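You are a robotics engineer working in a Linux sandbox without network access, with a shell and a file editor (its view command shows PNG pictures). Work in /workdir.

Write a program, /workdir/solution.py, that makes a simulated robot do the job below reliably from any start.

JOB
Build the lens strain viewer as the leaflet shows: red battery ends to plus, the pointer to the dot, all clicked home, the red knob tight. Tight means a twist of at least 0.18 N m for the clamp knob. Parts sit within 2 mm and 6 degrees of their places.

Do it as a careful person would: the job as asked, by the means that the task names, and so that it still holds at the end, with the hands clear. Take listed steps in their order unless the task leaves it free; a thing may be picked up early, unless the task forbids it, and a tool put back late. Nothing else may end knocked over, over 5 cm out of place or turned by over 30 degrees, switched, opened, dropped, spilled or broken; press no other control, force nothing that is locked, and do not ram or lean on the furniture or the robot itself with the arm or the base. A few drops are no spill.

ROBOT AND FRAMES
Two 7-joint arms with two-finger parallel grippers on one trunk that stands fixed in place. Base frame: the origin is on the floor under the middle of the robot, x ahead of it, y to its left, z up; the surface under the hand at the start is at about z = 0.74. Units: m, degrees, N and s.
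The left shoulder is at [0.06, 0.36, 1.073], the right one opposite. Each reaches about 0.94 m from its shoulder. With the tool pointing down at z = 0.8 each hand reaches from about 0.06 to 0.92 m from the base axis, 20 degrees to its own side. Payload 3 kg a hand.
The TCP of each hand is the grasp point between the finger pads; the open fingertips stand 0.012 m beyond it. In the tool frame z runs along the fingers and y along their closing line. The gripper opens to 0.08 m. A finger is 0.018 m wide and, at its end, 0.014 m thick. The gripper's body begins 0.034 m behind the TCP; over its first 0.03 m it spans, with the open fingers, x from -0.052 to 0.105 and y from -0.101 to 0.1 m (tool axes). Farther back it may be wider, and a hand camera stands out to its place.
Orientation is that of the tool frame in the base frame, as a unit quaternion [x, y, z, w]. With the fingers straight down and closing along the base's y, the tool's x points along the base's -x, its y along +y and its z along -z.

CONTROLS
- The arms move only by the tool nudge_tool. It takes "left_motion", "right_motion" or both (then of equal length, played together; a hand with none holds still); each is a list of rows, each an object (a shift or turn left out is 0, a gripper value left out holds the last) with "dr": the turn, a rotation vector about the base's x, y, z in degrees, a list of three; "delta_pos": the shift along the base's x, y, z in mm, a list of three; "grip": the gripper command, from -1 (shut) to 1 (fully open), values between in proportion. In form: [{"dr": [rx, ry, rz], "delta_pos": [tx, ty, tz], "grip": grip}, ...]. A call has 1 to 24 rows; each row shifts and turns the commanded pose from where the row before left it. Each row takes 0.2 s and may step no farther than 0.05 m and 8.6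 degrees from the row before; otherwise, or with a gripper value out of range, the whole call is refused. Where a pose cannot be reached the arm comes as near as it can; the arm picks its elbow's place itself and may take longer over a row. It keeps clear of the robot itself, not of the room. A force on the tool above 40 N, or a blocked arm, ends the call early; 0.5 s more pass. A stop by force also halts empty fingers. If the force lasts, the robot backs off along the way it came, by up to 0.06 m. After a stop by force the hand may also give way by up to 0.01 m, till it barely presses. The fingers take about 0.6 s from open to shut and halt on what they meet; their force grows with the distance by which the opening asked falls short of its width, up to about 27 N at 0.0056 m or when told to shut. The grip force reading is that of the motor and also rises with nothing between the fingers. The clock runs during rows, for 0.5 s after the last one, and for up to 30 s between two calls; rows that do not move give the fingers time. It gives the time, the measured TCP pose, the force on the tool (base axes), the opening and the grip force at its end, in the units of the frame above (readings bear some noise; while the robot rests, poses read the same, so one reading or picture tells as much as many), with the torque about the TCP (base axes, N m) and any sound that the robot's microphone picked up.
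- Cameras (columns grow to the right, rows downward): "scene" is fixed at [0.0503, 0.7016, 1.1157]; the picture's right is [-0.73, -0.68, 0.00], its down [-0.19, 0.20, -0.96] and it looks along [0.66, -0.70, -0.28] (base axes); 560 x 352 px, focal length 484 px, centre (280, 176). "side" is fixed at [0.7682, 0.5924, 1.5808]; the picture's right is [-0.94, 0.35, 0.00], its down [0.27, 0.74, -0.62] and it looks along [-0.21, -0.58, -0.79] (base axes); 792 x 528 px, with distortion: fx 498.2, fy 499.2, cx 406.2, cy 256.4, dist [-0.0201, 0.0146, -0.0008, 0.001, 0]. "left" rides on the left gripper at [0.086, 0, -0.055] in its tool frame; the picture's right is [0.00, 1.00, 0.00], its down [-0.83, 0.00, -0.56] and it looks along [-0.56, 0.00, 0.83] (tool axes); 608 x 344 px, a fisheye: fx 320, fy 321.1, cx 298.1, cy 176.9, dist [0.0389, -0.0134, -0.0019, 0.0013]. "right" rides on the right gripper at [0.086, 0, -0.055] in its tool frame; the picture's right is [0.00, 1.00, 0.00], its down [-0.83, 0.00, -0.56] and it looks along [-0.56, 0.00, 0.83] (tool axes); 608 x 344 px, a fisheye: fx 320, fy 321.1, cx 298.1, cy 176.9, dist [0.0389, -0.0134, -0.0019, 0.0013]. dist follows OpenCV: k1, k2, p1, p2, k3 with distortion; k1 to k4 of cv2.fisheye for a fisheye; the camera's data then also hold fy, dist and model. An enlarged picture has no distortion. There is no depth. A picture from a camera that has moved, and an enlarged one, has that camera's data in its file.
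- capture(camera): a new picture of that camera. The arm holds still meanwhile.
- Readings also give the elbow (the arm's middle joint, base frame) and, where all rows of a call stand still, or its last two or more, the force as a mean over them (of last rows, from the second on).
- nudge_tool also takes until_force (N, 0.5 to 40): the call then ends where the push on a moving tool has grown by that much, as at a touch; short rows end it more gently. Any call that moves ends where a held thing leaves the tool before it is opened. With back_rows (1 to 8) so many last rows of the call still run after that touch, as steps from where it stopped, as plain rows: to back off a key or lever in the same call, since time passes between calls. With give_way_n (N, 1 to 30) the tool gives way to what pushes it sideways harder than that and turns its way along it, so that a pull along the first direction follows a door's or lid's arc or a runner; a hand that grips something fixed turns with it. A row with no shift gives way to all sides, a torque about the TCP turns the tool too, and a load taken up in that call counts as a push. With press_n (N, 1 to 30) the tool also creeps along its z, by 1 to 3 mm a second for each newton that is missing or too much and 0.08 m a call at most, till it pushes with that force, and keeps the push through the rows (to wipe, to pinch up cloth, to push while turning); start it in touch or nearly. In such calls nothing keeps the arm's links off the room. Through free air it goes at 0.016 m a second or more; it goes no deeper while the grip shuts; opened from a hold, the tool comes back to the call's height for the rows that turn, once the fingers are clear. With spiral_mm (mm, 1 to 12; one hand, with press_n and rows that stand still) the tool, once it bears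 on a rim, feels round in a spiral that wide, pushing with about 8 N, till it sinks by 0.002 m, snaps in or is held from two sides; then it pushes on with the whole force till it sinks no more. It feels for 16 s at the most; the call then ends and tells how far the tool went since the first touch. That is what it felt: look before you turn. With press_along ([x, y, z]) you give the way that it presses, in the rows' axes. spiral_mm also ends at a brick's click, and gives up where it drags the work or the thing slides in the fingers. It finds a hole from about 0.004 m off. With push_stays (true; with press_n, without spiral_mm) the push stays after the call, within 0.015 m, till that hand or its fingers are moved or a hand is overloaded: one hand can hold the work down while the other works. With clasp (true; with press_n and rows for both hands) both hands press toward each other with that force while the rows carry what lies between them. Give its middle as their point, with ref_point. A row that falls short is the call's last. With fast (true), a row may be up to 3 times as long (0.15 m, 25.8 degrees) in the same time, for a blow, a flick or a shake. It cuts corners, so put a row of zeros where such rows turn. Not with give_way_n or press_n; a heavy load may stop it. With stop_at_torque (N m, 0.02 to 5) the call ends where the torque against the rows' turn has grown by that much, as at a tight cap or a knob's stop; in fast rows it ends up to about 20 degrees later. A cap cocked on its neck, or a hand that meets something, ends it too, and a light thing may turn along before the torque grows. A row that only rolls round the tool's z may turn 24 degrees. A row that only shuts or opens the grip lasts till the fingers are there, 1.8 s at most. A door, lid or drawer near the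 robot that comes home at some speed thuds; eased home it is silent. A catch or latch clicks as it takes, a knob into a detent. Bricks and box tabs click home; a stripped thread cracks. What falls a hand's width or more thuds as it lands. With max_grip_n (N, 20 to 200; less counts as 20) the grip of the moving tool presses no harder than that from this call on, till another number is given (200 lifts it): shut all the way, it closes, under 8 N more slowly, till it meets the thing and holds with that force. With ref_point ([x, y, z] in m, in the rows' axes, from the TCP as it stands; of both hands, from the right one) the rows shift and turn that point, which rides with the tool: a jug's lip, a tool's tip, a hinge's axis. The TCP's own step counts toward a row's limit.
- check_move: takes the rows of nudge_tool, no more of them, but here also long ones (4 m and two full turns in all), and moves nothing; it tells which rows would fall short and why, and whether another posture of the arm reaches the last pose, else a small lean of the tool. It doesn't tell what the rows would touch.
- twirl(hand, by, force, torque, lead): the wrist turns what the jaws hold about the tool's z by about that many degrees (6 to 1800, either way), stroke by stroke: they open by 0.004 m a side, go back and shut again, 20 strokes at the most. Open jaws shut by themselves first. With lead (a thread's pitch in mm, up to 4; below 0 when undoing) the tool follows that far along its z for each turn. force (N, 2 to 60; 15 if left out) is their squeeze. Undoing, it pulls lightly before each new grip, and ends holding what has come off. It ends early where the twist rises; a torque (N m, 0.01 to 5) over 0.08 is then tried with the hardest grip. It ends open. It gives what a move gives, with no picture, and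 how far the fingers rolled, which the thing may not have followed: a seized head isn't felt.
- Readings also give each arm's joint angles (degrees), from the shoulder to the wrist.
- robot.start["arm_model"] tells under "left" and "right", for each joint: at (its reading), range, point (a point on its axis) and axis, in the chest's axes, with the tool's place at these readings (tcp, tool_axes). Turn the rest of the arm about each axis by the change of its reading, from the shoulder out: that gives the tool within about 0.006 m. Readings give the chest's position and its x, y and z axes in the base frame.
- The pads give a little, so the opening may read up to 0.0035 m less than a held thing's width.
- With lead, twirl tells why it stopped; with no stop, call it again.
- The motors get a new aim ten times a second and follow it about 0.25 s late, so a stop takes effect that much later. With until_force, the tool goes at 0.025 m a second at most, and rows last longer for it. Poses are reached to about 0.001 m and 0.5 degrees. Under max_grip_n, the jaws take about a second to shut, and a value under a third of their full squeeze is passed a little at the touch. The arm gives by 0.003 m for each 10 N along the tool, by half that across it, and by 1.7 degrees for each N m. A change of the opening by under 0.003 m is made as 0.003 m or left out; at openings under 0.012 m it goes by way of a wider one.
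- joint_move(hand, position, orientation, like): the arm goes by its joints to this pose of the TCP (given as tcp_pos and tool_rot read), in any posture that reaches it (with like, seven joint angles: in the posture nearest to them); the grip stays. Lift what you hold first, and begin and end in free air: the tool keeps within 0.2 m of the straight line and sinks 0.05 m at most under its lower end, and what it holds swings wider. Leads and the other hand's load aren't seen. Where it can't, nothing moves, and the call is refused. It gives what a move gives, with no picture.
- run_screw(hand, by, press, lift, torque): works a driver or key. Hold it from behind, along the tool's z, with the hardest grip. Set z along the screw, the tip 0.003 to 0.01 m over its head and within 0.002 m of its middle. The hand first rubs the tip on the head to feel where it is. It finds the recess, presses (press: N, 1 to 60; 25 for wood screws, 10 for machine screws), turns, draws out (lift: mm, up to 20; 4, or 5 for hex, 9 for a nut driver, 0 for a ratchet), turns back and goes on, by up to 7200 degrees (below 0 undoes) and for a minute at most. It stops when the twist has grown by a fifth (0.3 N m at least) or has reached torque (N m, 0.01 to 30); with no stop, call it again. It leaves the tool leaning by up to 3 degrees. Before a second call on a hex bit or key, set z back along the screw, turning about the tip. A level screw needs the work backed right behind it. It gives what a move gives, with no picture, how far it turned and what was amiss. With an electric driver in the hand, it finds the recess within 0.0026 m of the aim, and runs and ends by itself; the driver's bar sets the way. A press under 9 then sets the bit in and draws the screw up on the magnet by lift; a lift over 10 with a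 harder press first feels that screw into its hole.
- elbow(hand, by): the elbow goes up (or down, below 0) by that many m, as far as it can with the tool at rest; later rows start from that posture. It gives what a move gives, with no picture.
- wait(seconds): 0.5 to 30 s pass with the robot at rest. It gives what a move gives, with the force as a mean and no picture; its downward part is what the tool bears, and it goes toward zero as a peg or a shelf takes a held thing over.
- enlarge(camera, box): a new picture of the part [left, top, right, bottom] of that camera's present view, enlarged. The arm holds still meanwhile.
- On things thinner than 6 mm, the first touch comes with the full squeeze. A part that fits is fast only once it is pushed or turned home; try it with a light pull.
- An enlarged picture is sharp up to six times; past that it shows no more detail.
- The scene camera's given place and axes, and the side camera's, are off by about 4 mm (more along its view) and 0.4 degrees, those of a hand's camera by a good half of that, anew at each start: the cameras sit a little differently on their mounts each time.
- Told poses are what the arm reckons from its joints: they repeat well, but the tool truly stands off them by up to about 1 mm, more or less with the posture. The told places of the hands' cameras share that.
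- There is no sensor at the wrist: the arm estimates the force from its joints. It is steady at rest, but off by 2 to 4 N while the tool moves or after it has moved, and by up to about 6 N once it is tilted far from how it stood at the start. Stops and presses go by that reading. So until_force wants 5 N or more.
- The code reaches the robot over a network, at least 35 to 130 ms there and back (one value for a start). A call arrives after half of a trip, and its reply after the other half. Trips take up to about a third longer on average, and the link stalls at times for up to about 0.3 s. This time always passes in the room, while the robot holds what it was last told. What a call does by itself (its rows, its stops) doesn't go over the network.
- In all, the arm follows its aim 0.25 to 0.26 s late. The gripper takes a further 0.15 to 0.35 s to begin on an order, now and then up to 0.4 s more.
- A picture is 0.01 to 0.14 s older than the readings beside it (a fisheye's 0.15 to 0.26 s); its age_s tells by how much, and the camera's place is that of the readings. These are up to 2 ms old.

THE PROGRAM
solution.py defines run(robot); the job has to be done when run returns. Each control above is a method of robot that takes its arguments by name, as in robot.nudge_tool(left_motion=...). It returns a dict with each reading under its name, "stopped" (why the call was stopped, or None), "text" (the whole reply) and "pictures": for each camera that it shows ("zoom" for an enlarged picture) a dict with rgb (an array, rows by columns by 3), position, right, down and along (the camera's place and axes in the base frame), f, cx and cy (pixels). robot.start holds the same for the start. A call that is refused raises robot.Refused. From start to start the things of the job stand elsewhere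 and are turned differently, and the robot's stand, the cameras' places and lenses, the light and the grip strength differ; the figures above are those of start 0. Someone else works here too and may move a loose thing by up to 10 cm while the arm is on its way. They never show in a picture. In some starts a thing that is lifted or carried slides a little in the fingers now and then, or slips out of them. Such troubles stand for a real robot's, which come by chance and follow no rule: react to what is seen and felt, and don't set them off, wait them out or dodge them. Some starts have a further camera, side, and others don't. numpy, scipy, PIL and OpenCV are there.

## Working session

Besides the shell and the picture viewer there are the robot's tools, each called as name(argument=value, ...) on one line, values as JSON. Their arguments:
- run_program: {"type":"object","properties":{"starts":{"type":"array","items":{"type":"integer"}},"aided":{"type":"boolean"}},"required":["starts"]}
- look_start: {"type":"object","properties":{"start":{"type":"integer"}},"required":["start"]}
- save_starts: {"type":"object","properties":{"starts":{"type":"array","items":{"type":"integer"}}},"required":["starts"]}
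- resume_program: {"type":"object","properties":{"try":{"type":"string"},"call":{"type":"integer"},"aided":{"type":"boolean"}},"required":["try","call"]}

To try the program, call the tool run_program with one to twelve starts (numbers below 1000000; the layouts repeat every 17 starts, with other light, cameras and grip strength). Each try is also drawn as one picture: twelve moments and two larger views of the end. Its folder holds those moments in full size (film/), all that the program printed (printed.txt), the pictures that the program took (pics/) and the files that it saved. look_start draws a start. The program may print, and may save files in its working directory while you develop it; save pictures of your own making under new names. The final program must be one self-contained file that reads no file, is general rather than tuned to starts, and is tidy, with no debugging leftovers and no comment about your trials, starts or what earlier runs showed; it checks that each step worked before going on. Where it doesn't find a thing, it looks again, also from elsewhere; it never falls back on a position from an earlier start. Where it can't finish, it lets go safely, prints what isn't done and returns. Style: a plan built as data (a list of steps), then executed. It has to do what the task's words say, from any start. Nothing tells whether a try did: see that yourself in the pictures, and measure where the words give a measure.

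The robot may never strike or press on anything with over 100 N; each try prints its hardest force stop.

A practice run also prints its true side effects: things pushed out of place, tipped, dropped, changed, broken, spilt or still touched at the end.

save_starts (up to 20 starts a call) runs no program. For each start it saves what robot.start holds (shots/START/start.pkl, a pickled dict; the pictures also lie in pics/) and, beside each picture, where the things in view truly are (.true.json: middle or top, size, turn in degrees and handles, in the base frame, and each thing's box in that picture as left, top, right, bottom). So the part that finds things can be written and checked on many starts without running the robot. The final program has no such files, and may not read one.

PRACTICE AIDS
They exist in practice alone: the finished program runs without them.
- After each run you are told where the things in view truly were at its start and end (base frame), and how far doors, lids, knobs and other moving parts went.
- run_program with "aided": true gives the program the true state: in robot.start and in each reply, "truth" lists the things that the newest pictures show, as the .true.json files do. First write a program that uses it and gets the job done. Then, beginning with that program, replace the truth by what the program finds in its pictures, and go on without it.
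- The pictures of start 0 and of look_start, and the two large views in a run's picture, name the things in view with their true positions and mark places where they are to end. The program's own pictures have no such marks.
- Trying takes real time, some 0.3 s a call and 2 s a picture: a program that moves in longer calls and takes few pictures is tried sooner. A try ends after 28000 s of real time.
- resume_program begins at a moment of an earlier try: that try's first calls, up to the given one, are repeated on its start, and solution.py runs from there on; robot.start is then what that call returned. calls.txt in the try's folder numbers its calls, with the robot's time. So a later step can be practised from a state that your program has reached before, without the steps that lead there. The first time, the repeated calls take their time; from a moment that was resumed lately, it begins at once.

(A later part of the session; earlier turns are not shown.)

```bash
cd /workdir; cat src/j_scout.py; cat src/g_arm.py
```

```text
# ---------------------------------------------------------------- looking round

# Big parts come first, so that a small one of the same colour is not taken for a piece of them.
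SEARCH_ORDER = ("column", "filter arm", "cover", "battery 1", "battery 2", "eyepiece", "teal ring", "yellow ring",
                "diffuser cup", "clamp knob", "lamp", "dimmer knob")
# Where the lamp can stand upright with its pins in two holes, which then set its heading.
LAMP_HOLDERS = {"right board": shift(-85, 85, 8), "housing": shift(31, 0, 12.9)}
LAMP_LEAN = 32  # its tilt when it rests on its rim and on both pins, which then lie level with each other


class Scout:
    """Moves the arms, one at a time, and keeps the record of the room up to date with their cameras."""

    def __init__(self, robot):
        self.link, self.room = Link(robot), Room()
        self.arms = [Arm(self.link, side) for side in ("left", "right")]
        self.parked, self.calibrated = set(), set()
        self.last_seen, self.heading_known = {}, False

    def seat(self, step):
        return self.room.place(step.on) @ step.seat

    def travel(self, arm, goal):
        first, last, ends = self.room.route(arm, goal)
        if apart(first, arm.aim)[0] > 0.5:
            arm.move([first], 25)
        stages = int(np.abs(ends[1] - ends[0])[:6].max() / 60) + 1
        for joints in np.linspace(*ends, stages + 1)[1:-1]:
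            arm.swing(joints, arm.chain.forward(joints)[0])
        arm.swing(ends[1], last)
        if apart(last, goal)[0] > 0.5:
            arm.move([goal], 5, until_force=12)
        arm.rest(1)

    def park(self, *but):
        for arm in self.arms:
            if arm not in but and arm not in self.parked:
                self.travel(arm, upright((450, 380 * arm.out, 1200)))
                self.parked.add(arm)

    def go(self, arm, goal):
        self.park(arm)
        self.parked.discard(arm)
        self.travel(arm, goal)

    def arms_for(self, point):
        """The arms, first the one on whose side of the housing the point lies."""
        return self.arms if point[1] > self.room.place("housing")[1, 3] else self.arms[::-1]

    def look_round(self, arm, point, distance, radius, count, *but, **options):
        """Gives views of a point from different sides, one after the other."""
        for tool in self.room.vantages(arm, point, distance, count, *but, **options):
            self.go(arm, tool)
            yield arm.look(point, radius)

    def look_from_above(self, arm, point, yaw, pitch):
        """A wide view of the table round a point, or None if the arm can't get there."""
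        tool = looking_at(point, 400, yaw * arm.out, pitch)
        if self.room.posture(arm, tool) is None or self.room.hand_space(tool, 80) < 13:
            return None
        self.go(arm, tool)
        return arm.look(point, 270)

    def fit_housing(self, views, hiding=()):
        """Moves the housing's record onto views that show it about where it was; tells whether they do.

        The second try leaves out the battery bay, which a fallen part may hide.
        """
        T = self.room.place("housing")
        for fallen, least in (([], 0.55), ([(OVER_BAY, T)], 0.6)):
            match = fit_about(HOUSING, T, views, 5, 0.8, (5, 3, 1.5, 0.8, 0.4), (5, 5, 0.05, 0.01, 0.01, 3),
                              others=[*self.room.bodies("housing"), *hiding, *fallen])
            if match.share > least:
                self.room.put_housing(match.T)
                return True
        return False

    def calibrate(self, arm, views):
        """Works out how the camera sits on its mount, and the housing's pose, from views of the housing."""
        housing = self.room.place("housing")
        matches = [(view, fit_about(HOUSING, housing, [view], 6, 0.85, (8, 5, 3, 1.5, 0.8, 0.5))) for view in views]
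        matches = [(view, match) for view, match in matches if match.share > 0.72]
        if len(matches) < 3:
            return False

        def placed(x):
            return housing @ shift(*x[6:9]) @ turn(Z, x[9])

        def misses(x):
            each = [untwist(inverse(placed(x)) @ view.T @ twist(x[:6]) @ inverse(view.T) @ match.T)
                    for view, match in matches]
            return np.r_[(each / np.array([0.3, 0.3, 0.3, 0.1, 0.1, 0.07])).ravel(),
                         x[:6] / [2, 2, 2.5, 0.25, 0.25, 0.25], x[8] / 0.5]

        x = least_squares(misses, np.zeros(10)).x
        arm.mount = twist(x[:6])
        self.calibrated.add(arm)
        self.room.put_housing(placed(x))
        return True

    def seek_housing(self, arm):
        """Finds the housing anew, from afar and then from close by; gives the wide view."""
        for x, yaw in ((600, -60), (540, -100), (660, -30), (600, -140)):
            view = self.look_from_above(arm, np.array([x, 0, TABLE_HEIGHT + 20]), yaw, 5)
            T = view and find_housing([view], self.room.riders())
            if T is not None:
                self.room.put_housing(T)
            if view is None or "housing" not in self.room.things:
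                continue
            point = self.room.place("housing")[:3, 3]
            if arm in self.calibrated:
                if self.fit_housing(list(self.look_round(arm, point, 230, 125, 2, "housing"))):
                    return view
            elif self.calibrate(arm, list(self.look_round(arm, point, 210, 125, 4, "housing"))):
                view.T = view.T @ arm.mount
                return view
        raise Trouble("the housing is not in sight")

    def survey(self, turned=0):
        """Looks over the whole table and records anew all that is loose."""
        room, views = self.room, []
        for arm, board, shape in zip(self.arms, ("left board", "right board"), (LEFT_BOARD, RIGHT_BOARD)):
            views.append(self.seek_housing(arm))
            side = shift(*room.place("housing")[:3, 3] + (-10, 290 * arm.out, -18))
            wide = [self.look_from_above(arm, side[:3, 3], yaw + turned, pitch)
                    for yaw, pitch in ((0, 8), (-90, 18), (-180, 18))]
            wide = [view for view in wide if view]
            around = room.place(board) if board in room.things else shift(-25, 0, -8) @ side
            T = find_board(wide, shape, around) if wide else None
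            if T is not None:
                room.things[board] = (shape, T)
            views += wide
        if "leaflet" not in room.things:
            T = find_leaflet(views, room.place("housing") @ shift(200, 0, -38))
            room.things.update({} if T is None else {"leaflet": (LEAFLET, T)})
            room.area = table_outline(views)
        loose = [name for name in SEARCH_ORDER if name not in room.built]
        for name in loose:
            room.things.pop(name, None)
        ratings = {name: self.spot(name, views, [20]) for name in loose}
        for name in loose:
            if ratings[name] < SURE:
                self.spot(name, views, [48, 75, 102, 130], ratings[name])

    def spot(self, name, views, heights, least=LIKELY):
        """Seeks a part in wide views, with its middle at about these heights over the table; gives the best rating.

        A find is recorded if it rates above `least`. The tall column counts as standing in its holder unless it is seen
        elsewhere, so that the arms keep off there.
        """
        room, kind, bodies = self.room, kind_of(name), self.room.bodies(name)
        if kind.shape is COLUMN and "left board" in room.things and name not in room.things:
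            held = room.place("left board") @ shift(70, -80, 2.3)
            match = fit_about(COLUMN, held, views, 3, 0.6, (2, 1, 0.6), (2, 2, 1, 0.5, 0.5, 1), others=bodies)
            room.things[name] = (COLUMN, match.T)
            if match.share > 0.45:
                return SURE
        places = (site for height in heights for site in sites(views, kind, bodies, room.area, height))
        rating, match = seek(views, kind, bodies, places)
        if rating > least:
            room.things[name] = (kind.shape, match.T)
        return max(rating, least)

    def look_about(self, name):
        """Seeks a part round and below the place where it was last seen."""
        if name not in self.last_seen:
            return
        point = np.r_[self.last_seen[name][:2], TABLE_HEIGHT + 20]
        for arm in self.arms_for(point):
            views = list(self.look_round(arm, point, 310, 170, 3, pitches=(14, 0, 26)))
            if views:
                self.spot(name, views, np.arange(20, max(90, self.last_seen[name][2] - TABLE_HEIGHT + 15), 27))
                return

    def inspect(self, name):
        """Fits a loose part from close by; gives the views, or None if it is not where the record has it."""
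        room, kind = self.room, kind_of(name)
        point, views, bodies = room.middle(name), [], room.bodies(name)
        upright_lamp = kind.shape is LAMP and room.place(name)[2, 2] > 0.5
        self.last_seen[name] = point
        for arm in self.arms_for(point):
            for view in self.look_round(arm, point, 150 + 1.2 * kind.shape.reach, kind.shape.reach + 25, 4 - len(views),
                                        name, pitches=(-36, -28, -20, -5) if upright_lamp else (0, -14, 16)):
                views.append(view)
                if len(views) < 2:
                    continue
                match = settle(views, kind, [room.place(name)], bodies)
                if match.share < 0.8:
                    rating, other = seek(views, kind, bodies, [room.middle(name)])
                    match = other if rating > LIKELY and other.surplus > match.surplus else match
                if match.share < 0.4:
                    del room.things[name]
                    return None
                T = self.key(views, kind, match.T, bodies)
                room.things[name] = (kind.shape, match.T if T is None else T)
                self.heading_known = T is not None
                enough = self.heading_known or match.T[2, 2] < 0.4 or len(views) == 4
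                if enough and match.share > (0.75, 0.65, 0.5)[len(views) - 2]:
                    return views
        del room.things[name]
        return None

    def key(self, views, kind, T, bodies):
        """The pose of a loose part, turned as its pointer or its pins lie; None if that can't be told."""
        if kind.shape is LAMP:
            tilt = angle(T[:3, 2], Z)
            for holder in (self.room.place(name) @ at for name, at in LAMP_HOLDERS.items() if name in self.room.things):
                if apart(holder, T)[0] < 4 and tilt < 6:
                    return frame(T[:3, 3], T[:3, 2], holder[:3, 0])
            if abs(tilt - LAMP_LEAN) < 4.5:
                return T @ turn(Z, heading(T[2, :2]))
        return keyed(views, kind, T, bodies)

    def locate(self, step):
        """Makes sure of a loose part's pose, with ever wider searches; gives close views of it.

        A part that has fallen into its own seat may not stand out by its colour, so that place gets a look of its own.
        """
        name, things = step.part, self.room.things
        for search in (lambda: None, lambda: self.look_about(name), self.survey,
                       lambda: things.update({name: (kind_of(name).shape, self.seat(step))}), lambda: self.survey(-40)):
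            search()
            views = name in things and self.inspect(name)
            if views:
                return views
        raise Lost(f"the {name} is nowhere in sight")


# ---------------------------------------------------------------- an arm

class Trouble(Exception):
    """A move or a step did not go as planned."""


class Lost(Trouble):
    """A trouble against which another attempt won't help."""


STILL = {"delta_pos": [0, 0, 0]}
# A held part, its pose in the tool frame and its width between the fingers.
Load = namedtuple("Load", "name shape T width")


class Chain:
    """The joints of one arm. Its postures keep the elbow near its highest."""
    READINESS = np.array([1, 1, 0.05, 1, 0.5, 1, 1])

    def __init__(self, model, chest):
        self.at = np.array(model["at"])
        self.low, self.high = np.array(model["range"]).T
        self.low[3] = 22
        self.points = apply(chest, np.array(model["point"]) * 1000)
        self.axes = unit(model["axis"]) @ chest[:3, :3].T
        x, _, z = model["tool_axes"]
        self.tool = chest @ frame(np.array(model["tcp"]) * 1000, z, np.array(x))

    def forward(self, joints):
        """The tool's pose, and a point on the axis and the axis of each joint."""
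        turns = Rotation.from_rotvec(self.axes * np.radians(joints - self.at)[:, None]).as_matrix()
        T, points, axes = np.eye(4), np.empty((7, 3)), np.empty((7, 3))
        for k, (p, R) in enumerate(zip(self.points, turns)):
            points[k], axes[k] = T[:3, :3] @ p + T[:3, 3], T[:3, :3] @ self.axes[k]
            T = T @ pose(p - R @ p, R)
        return T @ self.tool, points, axes

    def guess(self, goal):
        joints = np.array([0, 20, 0, 105, 0, 60, 0.0])
        joints[0] = heading(goal[:3, 3] - self.points[0]) * np.sign(self.axes[0, 2])
        joints[6] = wrap(heading(goal[:3, 1]) - heading(self.forward(joints)[0][:3, 1])) * np.sign(self.axes[6, 2])
        return joints

    def solve(self, goal, slack=6, near=None):
        """The joint angles for a tool pose, or None where a joint would have less than that slack."""
        joints = self.guess(goal) if near is None else np.array(near)
        for _ in range(40):
            T, points, axes = self.forward(joints)
            miss = np.r_[(goal[:3, 3] - T[:3, 3]) / 300, cv2.Rodrigues(goal[:3, :3] @ T[:3, :3].T)[0].ravel()]
            if np.abs(miss).max() < 0.003:
                middle = (self.low + self.high) / 2
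                joints = wrap(joints - middle) + middle
                return joints if self.slack(joints) > slack else None
            J = np.c_[np.cross(axes, T[:3, 3] - points) / 300, axes].T
            step = np.degrees(self.READINESS * (np.linalg.solve(J * self.READINESS @ J.T + 1e-3 * np.eye(6), miss) @ J))
            joints += step * min(1, 20 / np.abs(step).max())
        return None

    def slack(self, joints):
        return np.minimum(joints - self.low, self.high - joints).min()

    def links(self, joints):
        """Centres and radii of balls that cover the elbow, the forearm and the wrist."""
        tool, points, axes = self.forward(joints)
        elbow = [points[3] + 65 * axes[3], points[3] - 65 * axes[3]]
        forearm = np.linspace(points[3], points[4], 6)
        wrist = [points[5] + 70 * axes[5], points[5] - 55 * axes[5], apply(tool, (0, 0, -210))]
        return np.r_[elbow, forearm, wrist], np.r_[np.full(8, 68), 58, 58, 58]


class Arm:
    """One arm with its gripper and camera.

    `aim` follows the pose that the arm was last told to hold, `mount` is how far the camera sits off its told place,
    and `idle` is the force that the arm read before its last touch.
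    """

    def __init__(self, link, side):
        self.link, self.side = link, side
        self.out = 1 if side == "left" else -1
        start = link.robot.start
        chest = pose(np.array(start["chest position"]) * 1000, np.array(start["chest axes"]).T)
        self.chain = Chain(start["arm_model"][side], chest)
        self.lens = start["pictures"][side]
        self.mount, self.cast = np.eye(4), None
        self.aim, self.idle = self.tool, np.zeros(3)
        self.load = None

    def reading(self, name):
        return np.array(self.link.reading[f"{self.side}_{name}"], float)

    @property
    def tool(self):
        return pose(self.reading("tcp_pos") * 1000, Rotation.from_quat(self.reading("tool_rot")).as_matrix())

    @property
    def joints(self):
        return self.reading("joint angles")

    @property
    def gap(self):
        return float(self.reading("finger_gap")) * 1000

    @property
    def slipped(self):
        """Whether the fingers have closed much further since they took their part."""
        return self.load is not None and self.gap < 0.6 * self.load.width

    def nudge(self, rows, **options):
        """Plays rows; gives the reason of an early end, or None."""
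        for first in range(0, len(rows), 24):
            self.link.call("nudge_tool", **{f"{self.side}_motion": rows[first:first + 24]}, **options)
            if self.link.reading["stopped"]:
                self.aim = self.tool
                return self.link.reading["stopped"]
        return None

    def rows_through(self, poses, step):
        rows, here = [], self.aim
        for goal in poses:
            move = np.r_[goal[:3, 3] - here[:3, 3], untwist(goal @ inverse(here))[3:]]
            count = int(np.ceil(max(np.linalg.norm(move[:3]) / step, np.linalg.norm(move[3:]) / 8, 1e-6)))
            rows += [{"delta_pos": list(move[:3] / count), "dr": list(move[3:] / count)}] * count
            here = goal
        return rows

    def follow(self, poses, step=40, **options):
        """Moves through the poses; gives the reason of an early end, or None."""
        rows = self.rows_through(poses, step)
        self.aim = poses[-1]
        return self.nudge(rows, **options)

    def move(self, poses, step=40, **options):
        """Moves through free air and makes sure of the arrival."""
        for _ in range(3):
            stop = self.follow(poses, step, **options)
            if stop:
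                raise Trouble(f"the {self.side} arm was stopped: {stop}")
            distance, turned = apart(self.tool, poses[-1])
            if distance < 2.5 and turned < 1.5:
                return
            self.aim, poses = self.tool, poses[-1:]
            if distance > 25 or turned > 8:
                break
        raise Trouble(f"the {self.side} arm fell short of its pose")

    def swing(self, joints, goal):
        """Goes by the joints to a pose in free air, in that posture; where this is refused, the same way by rows."""
        try:
            self.link.call("joint_move", hand=self.side, position=list(goal[:3, 3] / 1000), like=list(joints),
                           orientation=list(Rotation.from_matrix(goal[:3, :3]).as_quat()))
        except Trouble:
            way = [self.chain.forward(each)[0] for each in np.linspace(self.joints, joints, 7)[1:-1]]
            return self.move([*way, goal], 25)
        self.aim = goal
        if self.link.reading["stopped"] or apart(self.tool, goal)[0] > 10:
            self.aim = self.tool
            raise Trouble(f"the {self.side} arm was stopped: {self.link.reading['stopped']}")

    def slide(self, by, step=10, **options):
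        return self.follow([shift(*by) @ self.aim], step, **options)

    def trim(self, goal, within=0.3, free=None, tries=5):
        """Works off what the arm misses of a pose close by, but for a miss along `free`."""
        for attempt in range(tries):
            miss = goal[:3, 3] - self.tool[:3, 3]
            spin = untwist(goal @ inverse(self.tool))[3:]
            across = miss if free is None else miss - free * (miss @ free)
            if np.linalg.norm(across) < within and np.linalg.norm(miss) < 1.2 and np.linalg.norm(spin) < 0.5:
                return
            gain = 1.0 if attempt == 0 and np.linalg.norm(miss) > 1.5 else 0.7
            axes = twist(np.r_[0, 0, 0, gain * spin])[:3, :3] @ self.aim[:3, :3]
            self.follow([pose(self.aim[:3, 3] + gain * miss, axes)], 5)

    def rest(self, rows=2):
        self.nudge([STILL] * rows)

    def feel(self, by, force=7, step=2):
        """Slides till the push grows by that force; tells whether it did."""
        self.idle = self.reading("force")
        stop = self.slide(by, step, until_force=force)
        if self.slipped:
            raise Trouble(f"the {self.load.name} slipped from its grip")
        return stop is not None

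    def press(self, enough):
        """Pushes down ever harder, till that is enough or the push is 31 N; tells whether it was enough.

        Under load the arm gives outward about its shoulder, which would jam the part, so it is steered against that.
        """
        if enough():
            return True
        self.rest(2)
        start = self.tool[:3, 3]
        out = (start - self.chain.points[0]) * (1, 1, 0)
        way = -Z - out * (self.chain.points[0, 2] - start[2]) / (out @ out)
        for _ in range(16):
            force = self.reading("force")
            if enough() or np.linalg.norm(force) > 31:
                break
            aside = 0.7 * (start - self.tool[:3, 3] + 0.25 * (force - self.idle)) * (1, 1, 0)
            rows = self.rows_through([shift(*2 * way + aside) @ self.aim], 1.2)
            self.aim = shift(*2 * way + aside) @ self.aim
            if self.nudge(rows + [STILL] * 2):
                break
        self.follow([pose(self.tool[:3, 3], self.aim[:3, :3])], 3)
        return enough()

    def open_to(self, gap):
        """Moves the fingers; once more if they were halted by a stop. Tells whether they got their way."""
        return any(self.nudge([{"grip": float(np.clip(gap / 40 - 1, -1, 1))}]) is None for _ in range(2))

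    def look(self, point, radius):
        """An enlarged picture of what lies within the radius of a point."""
        lens = self.lens
        p = apply(inverse(self.tool @ LENS @ self.mount), point)
        off = np.arctan2(np.hypot(p[0], p[1]), p[2])
        bent = off * (1 + sum(k * off ** (2 * i + 2) for i, k in enumerate(lens["dist"])))
        middle = np.array([lens["cx"], lens["cy"]]) + lens["f"] * bent * unit(p[:2])
        size = np.array(lens["rgb"].shape[1::-1], float)
        middle = np.clip(middle, 12, size - 12)
        half = np.minimum(max(45, lens["f"] * np.arctan(radius / np.linalg.norm(p))), np.minimum(middle, size - middle))
        box = [float(v) for v in np.r_[middle - half, middle + half].round(2)]
        picture = self.link.robot.enlarge(camera=self.side, box=box)["pictures"]["zoom"]
        view = View(picture)
        view.tool = pose(self.tool[:3, 3], (view.T @ inverse(LENS))[:3, :3])
        view.T = view.tool @ LENS @ self.mount
        if self.cast is None:
            self.cast = table_tint(view.rgb)
        view.hand, view.cast = fingers(view.tool, self.gap), self.cast
        return view


class Link:
    """The robot, its newest readings and the number of clicks that it has heard."""

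    def __init__(self, robot):
        self.robot, self.reading, self.clicks = robot, robot.start, 0

    def call(self, name, **arguments):
        try:
            self.reading = getattr(self.robot, name)(**arguments)
        except self.robot.Refused as refusal:
            raise Trouble(f"{name} was refused: {refusal}") from None
        self.clicks += any(word in str(self.reading.get("heard")) for word in ("snap", "click"))
        return self.reading
```

```bash
cd /workdir; cat src/h_room.py; cat dev/swx0.py; ls dev/swx*; cat dev/mk.sh; ls runs | tail -20
```

```text
# ---------------------------------------------------------------- the room and the ways through it

class Room:
    """What is known to stand on the table, as (shape, pose) by name, the table's outline and the parts built in.

    `lain` holds the poses in which the part in work has lain so far, and `tried` the tool poses that gripped it.
    """

    def __init__(self):
        self.things, self.area, self.built = {}, None, []
        self.lain, self.tried = [], []

    def bodies(self, *but):
        return [body for name, body in self.things.items() if name not in but]

    def place(self, name):
        return self.things[name][1]

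    def middle(self, name):
        return apply(self.place(name), self.things[name][0].middle)

    def riders(self):
        """The built parts as bodies in the housing's frame."""
        return [(self.things[name][0], inverse(self.place("housing")) @ self.place(name)) for name in self.built]

    def put_housing(self, T):
        self.things.update({name: (shape, T @ at) for name, (shape, at) in zip(self.built, self.riders())})
        self.things["housing"] = (HOUSING, T)

    def correct(self, name, T):
        if name == "housing":
            self.put_housing(T)
        else:
            self.things[name] = (self.things[name][0], T)

    def space(self, points, *but, limit=22):
        """How far each point is from anything. A wall is to the table's right, and another table to its left."""
        space = np.minimum(clearance(points, self.bodies(*but), limit), points[:, 2] - TABLE_HEIGHT)
        if self.area is None:
            return space
        left = np.maximum(self.area[:, 1].max() - points[:, 1], points[:, 2] - TABLE_HEIGHT - 200)
        return np.minimum(space, np.minimum(points[:, 1] - self.area[:, 1].min(), left))

    def hand_space(self, tool, gap, *but):
        """The least space round the fingers, or round the palm, which is to keep 3 mm farther off."""
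        space = self.space(apply(tool, finger_points(gap)), *but).min()
        return space if space < 0 else min(space, self.space(apply(tool, PALM.points), *but).min() - 3)

    def open_above(self, tool, gap, *but):
        """Whether the hand can sink from high up to just over a pose."""
        return all(self.hand_space(shift(z=up) @ tool, gap, *but) > 1 for up in (20, 38, 58, 80, 105, 135))

    def load_space(self, arm, tool):
        return self.space(apply(tool @ arm.load.T, arm.load.shape.points)).min() if arm.load else np.inf

    def arm_space(self, arm, joints):
        centres, radii = arm.chain.links(joints)
        return (self.space(centres, limit=90) - radii).min()

    def posture(self, arm, tool):
        """The joint angles with which the arm reaches the pose and keeps clear, or None."""
        joints = arm.chain.solve(tool)
        return joints if joints is not None and self.arm_space(arm, joints) > 5 else None

    def route(self, arm, goal):
        """The lowest clear way to the goal: the pose to rise to, the pose to sink from, and the postures for them.

        Both poses are above any loose part, so that one which is not on record is not struck. If need be, they also
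        lie inward, away from a wall.
        """
        def space(tool):
            return min(self.hand_space(tool, arm.gap), self.load_space(arm, tool))

        points = np.r_[finger_points(arm.gap), PALM.points]
        if arm.load:
            points = np.r_[points, apply(arm.load.T, arm.load.shape.points)]
        ups = [max(0, TABLE_HEIGHT + 52 - apply(T, points)[:, 2].min()) for T in (arm.aim, goal)]
        least = min(0, self.arm_space(arm, arm.joints) - 4)
        for inward, rise in product((0, 40), (0, 15, 30, 50, 75, 105, 140, 180, 230, 290)):
            height = min(arm.aim[2, 3], goal[2, 3]) + rise
            first, last = (shift(0, -inward * np.sign(T[1, 3]), max(up, height - T[2, 3])) @ T
                           for up, T in zip(ups, (arm.aim, goal)))
            ends = arm.chain.solve(first, -3, arm.joints), arm.chain.solve(last, 2)
            if ends[0] is None or ends[1] is None:
                continue
            count = int(max(np.abs(ends[1] - ends[0]).max() / 8, apart(first, last)[0] / 20)) + 2
            legs = [(last, goal), (first, arm.aim)] if inward else [(last, goal)]
            if all(space(arm.chain.forward(joints)[0]) > 12 and self.arm_space(arm, joints) > least
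                   for joints in np.linspace(*ends, count)) \
                    and all(space(blend(high, low, share)) > min(0.5, space(low) - 0.5)
                            for high, low in legs for share in (0.25, 0.5, 0.75, 0.9)):
                return first, last, ends
        raise Trouble(f"the {arm.side} arm has no clear way")

    def vantages(self, arm, point, distance, count, *but, pitches=(0, -14, 16)):
        """Tool poses, with little travel between them, from which the camera sees a point from different sides."""
        around = point + grid((-8, 8), (-8, 8), [4])
        options = []
        for pitch in pitches:
            for yaw in range(0, 360, 20):
                tool = looking_at(point, distance, yaw, pitch)
                eye = apply(tool, LENS[:3, 3])
                joints = self.posture(arm, tool) if self.hand_space(tool, 80) > 13 else None
                if joints is not None and arm.chain.slack(joints) > 10:
                    shown = in_sight(around, eye, self.bodies(*but)).mean()
                    options.append((tool, joints, eye - point, 100 * shown - (pitch - pitches[0]) ** 2 / 45))
        chosen, joints = [], arm.joints
        while options and len(chosen) < count:
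            scores = [worth - np.abs(other - joints).max() / 8 + min([55] + [angle(way, c[2]) for c in chosen])
                      for _, other, way, worth in options]
            chosen.append(options.pop(int(np.argmax(scores))))
            joints = chosen[-1][1]
        return [option[0] for option in chosen]
import numpy as np
from scipy.spatial.transform import Rotation as Rot
np.set_printoptions(precision=1,suppress=True)
class X:
    def __init__(s,robot,hand='right'): s.r,s.h,s.last=robot,hand,robot.start
    def call(s,n,**k): s.last=getattr(s.r,n)(**k); return s.last
    def tcp(s): return np.array(s.last[s.h+'_tcp_pos'])*1000
    def yaw(s):
        y=Rot.from_quat(s.last[s.h+'_tool_rot']).as_matrix()[:,1]; return np.degrees(np.arctan2(y[1],y[0]))
    def truth(s,tag):
        t={x['name']:x for x in s.r.capture(camera='scene')['truth']}
        a,c,k=(t.get(n) for n in('filter arm','square column','clamp knob'))
        s.a,s.c=np.array(a['centre'])*1000,np.array(c['centre'])*1000; d=s.a-s.c
        print(tag,'swivel %.1f'%(np.degrees(np.arctan2(d[1],d[0]))+90),'armyaw',a['yaw'],'tilt',a['tilt'],'col',s.c,c['yaw'],'knob',k and (round(k['centre'][2]*1000,1),k['yaw']),'tcp',s.tcp(),'F',np.array(s.last[s.h+'_force']),'gap %.1f'%(s.last[s.h+'_finger_gap']*1000))
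    def twirl(s,by,**k):
        r=s.call('twirl',hand=s.h,by=by,force=15,**{**dict(torque=.27,lead=1 if by>0 else -1),**k}); s.truth('twirl %d rolled %s %s'%(by,r.get('fingers rolled'),str(r['stopped'])[:40]))
    def move(s,d,dr=0,step=20,**k):
        n=int(max(np.linalg.norm(d)/step,abs(dr)/8))+1
        s.call('nudge_tool',**{s.h+'_motion':[{'delta_pos':list(np.array(d)/n),'dr':[0,0,dr/n]}]*n},**k)
    def grip(s,gap,**k): s.call('nudge_tool',**{s.h+'_motion':[{'grip':gap/40-1},{'delta_pos':[0,0,0]},{'delta_pos':[0,0,0]}]},**k)
dev/swx0.py
#!/bin/bash
cd /workdir; cat src/[a-y]_*.py dev/hooks.py "$@" > solution.py
062_start260
062_start262
062_start263
062_start270
063_start260
063_start264
063_start265
063_start266
063_start267
063_start268
064_start269
064_start271
064_start272
064_start273
064_start274
064_start275
065_start273
066_start273
067_start273
068_start273
```

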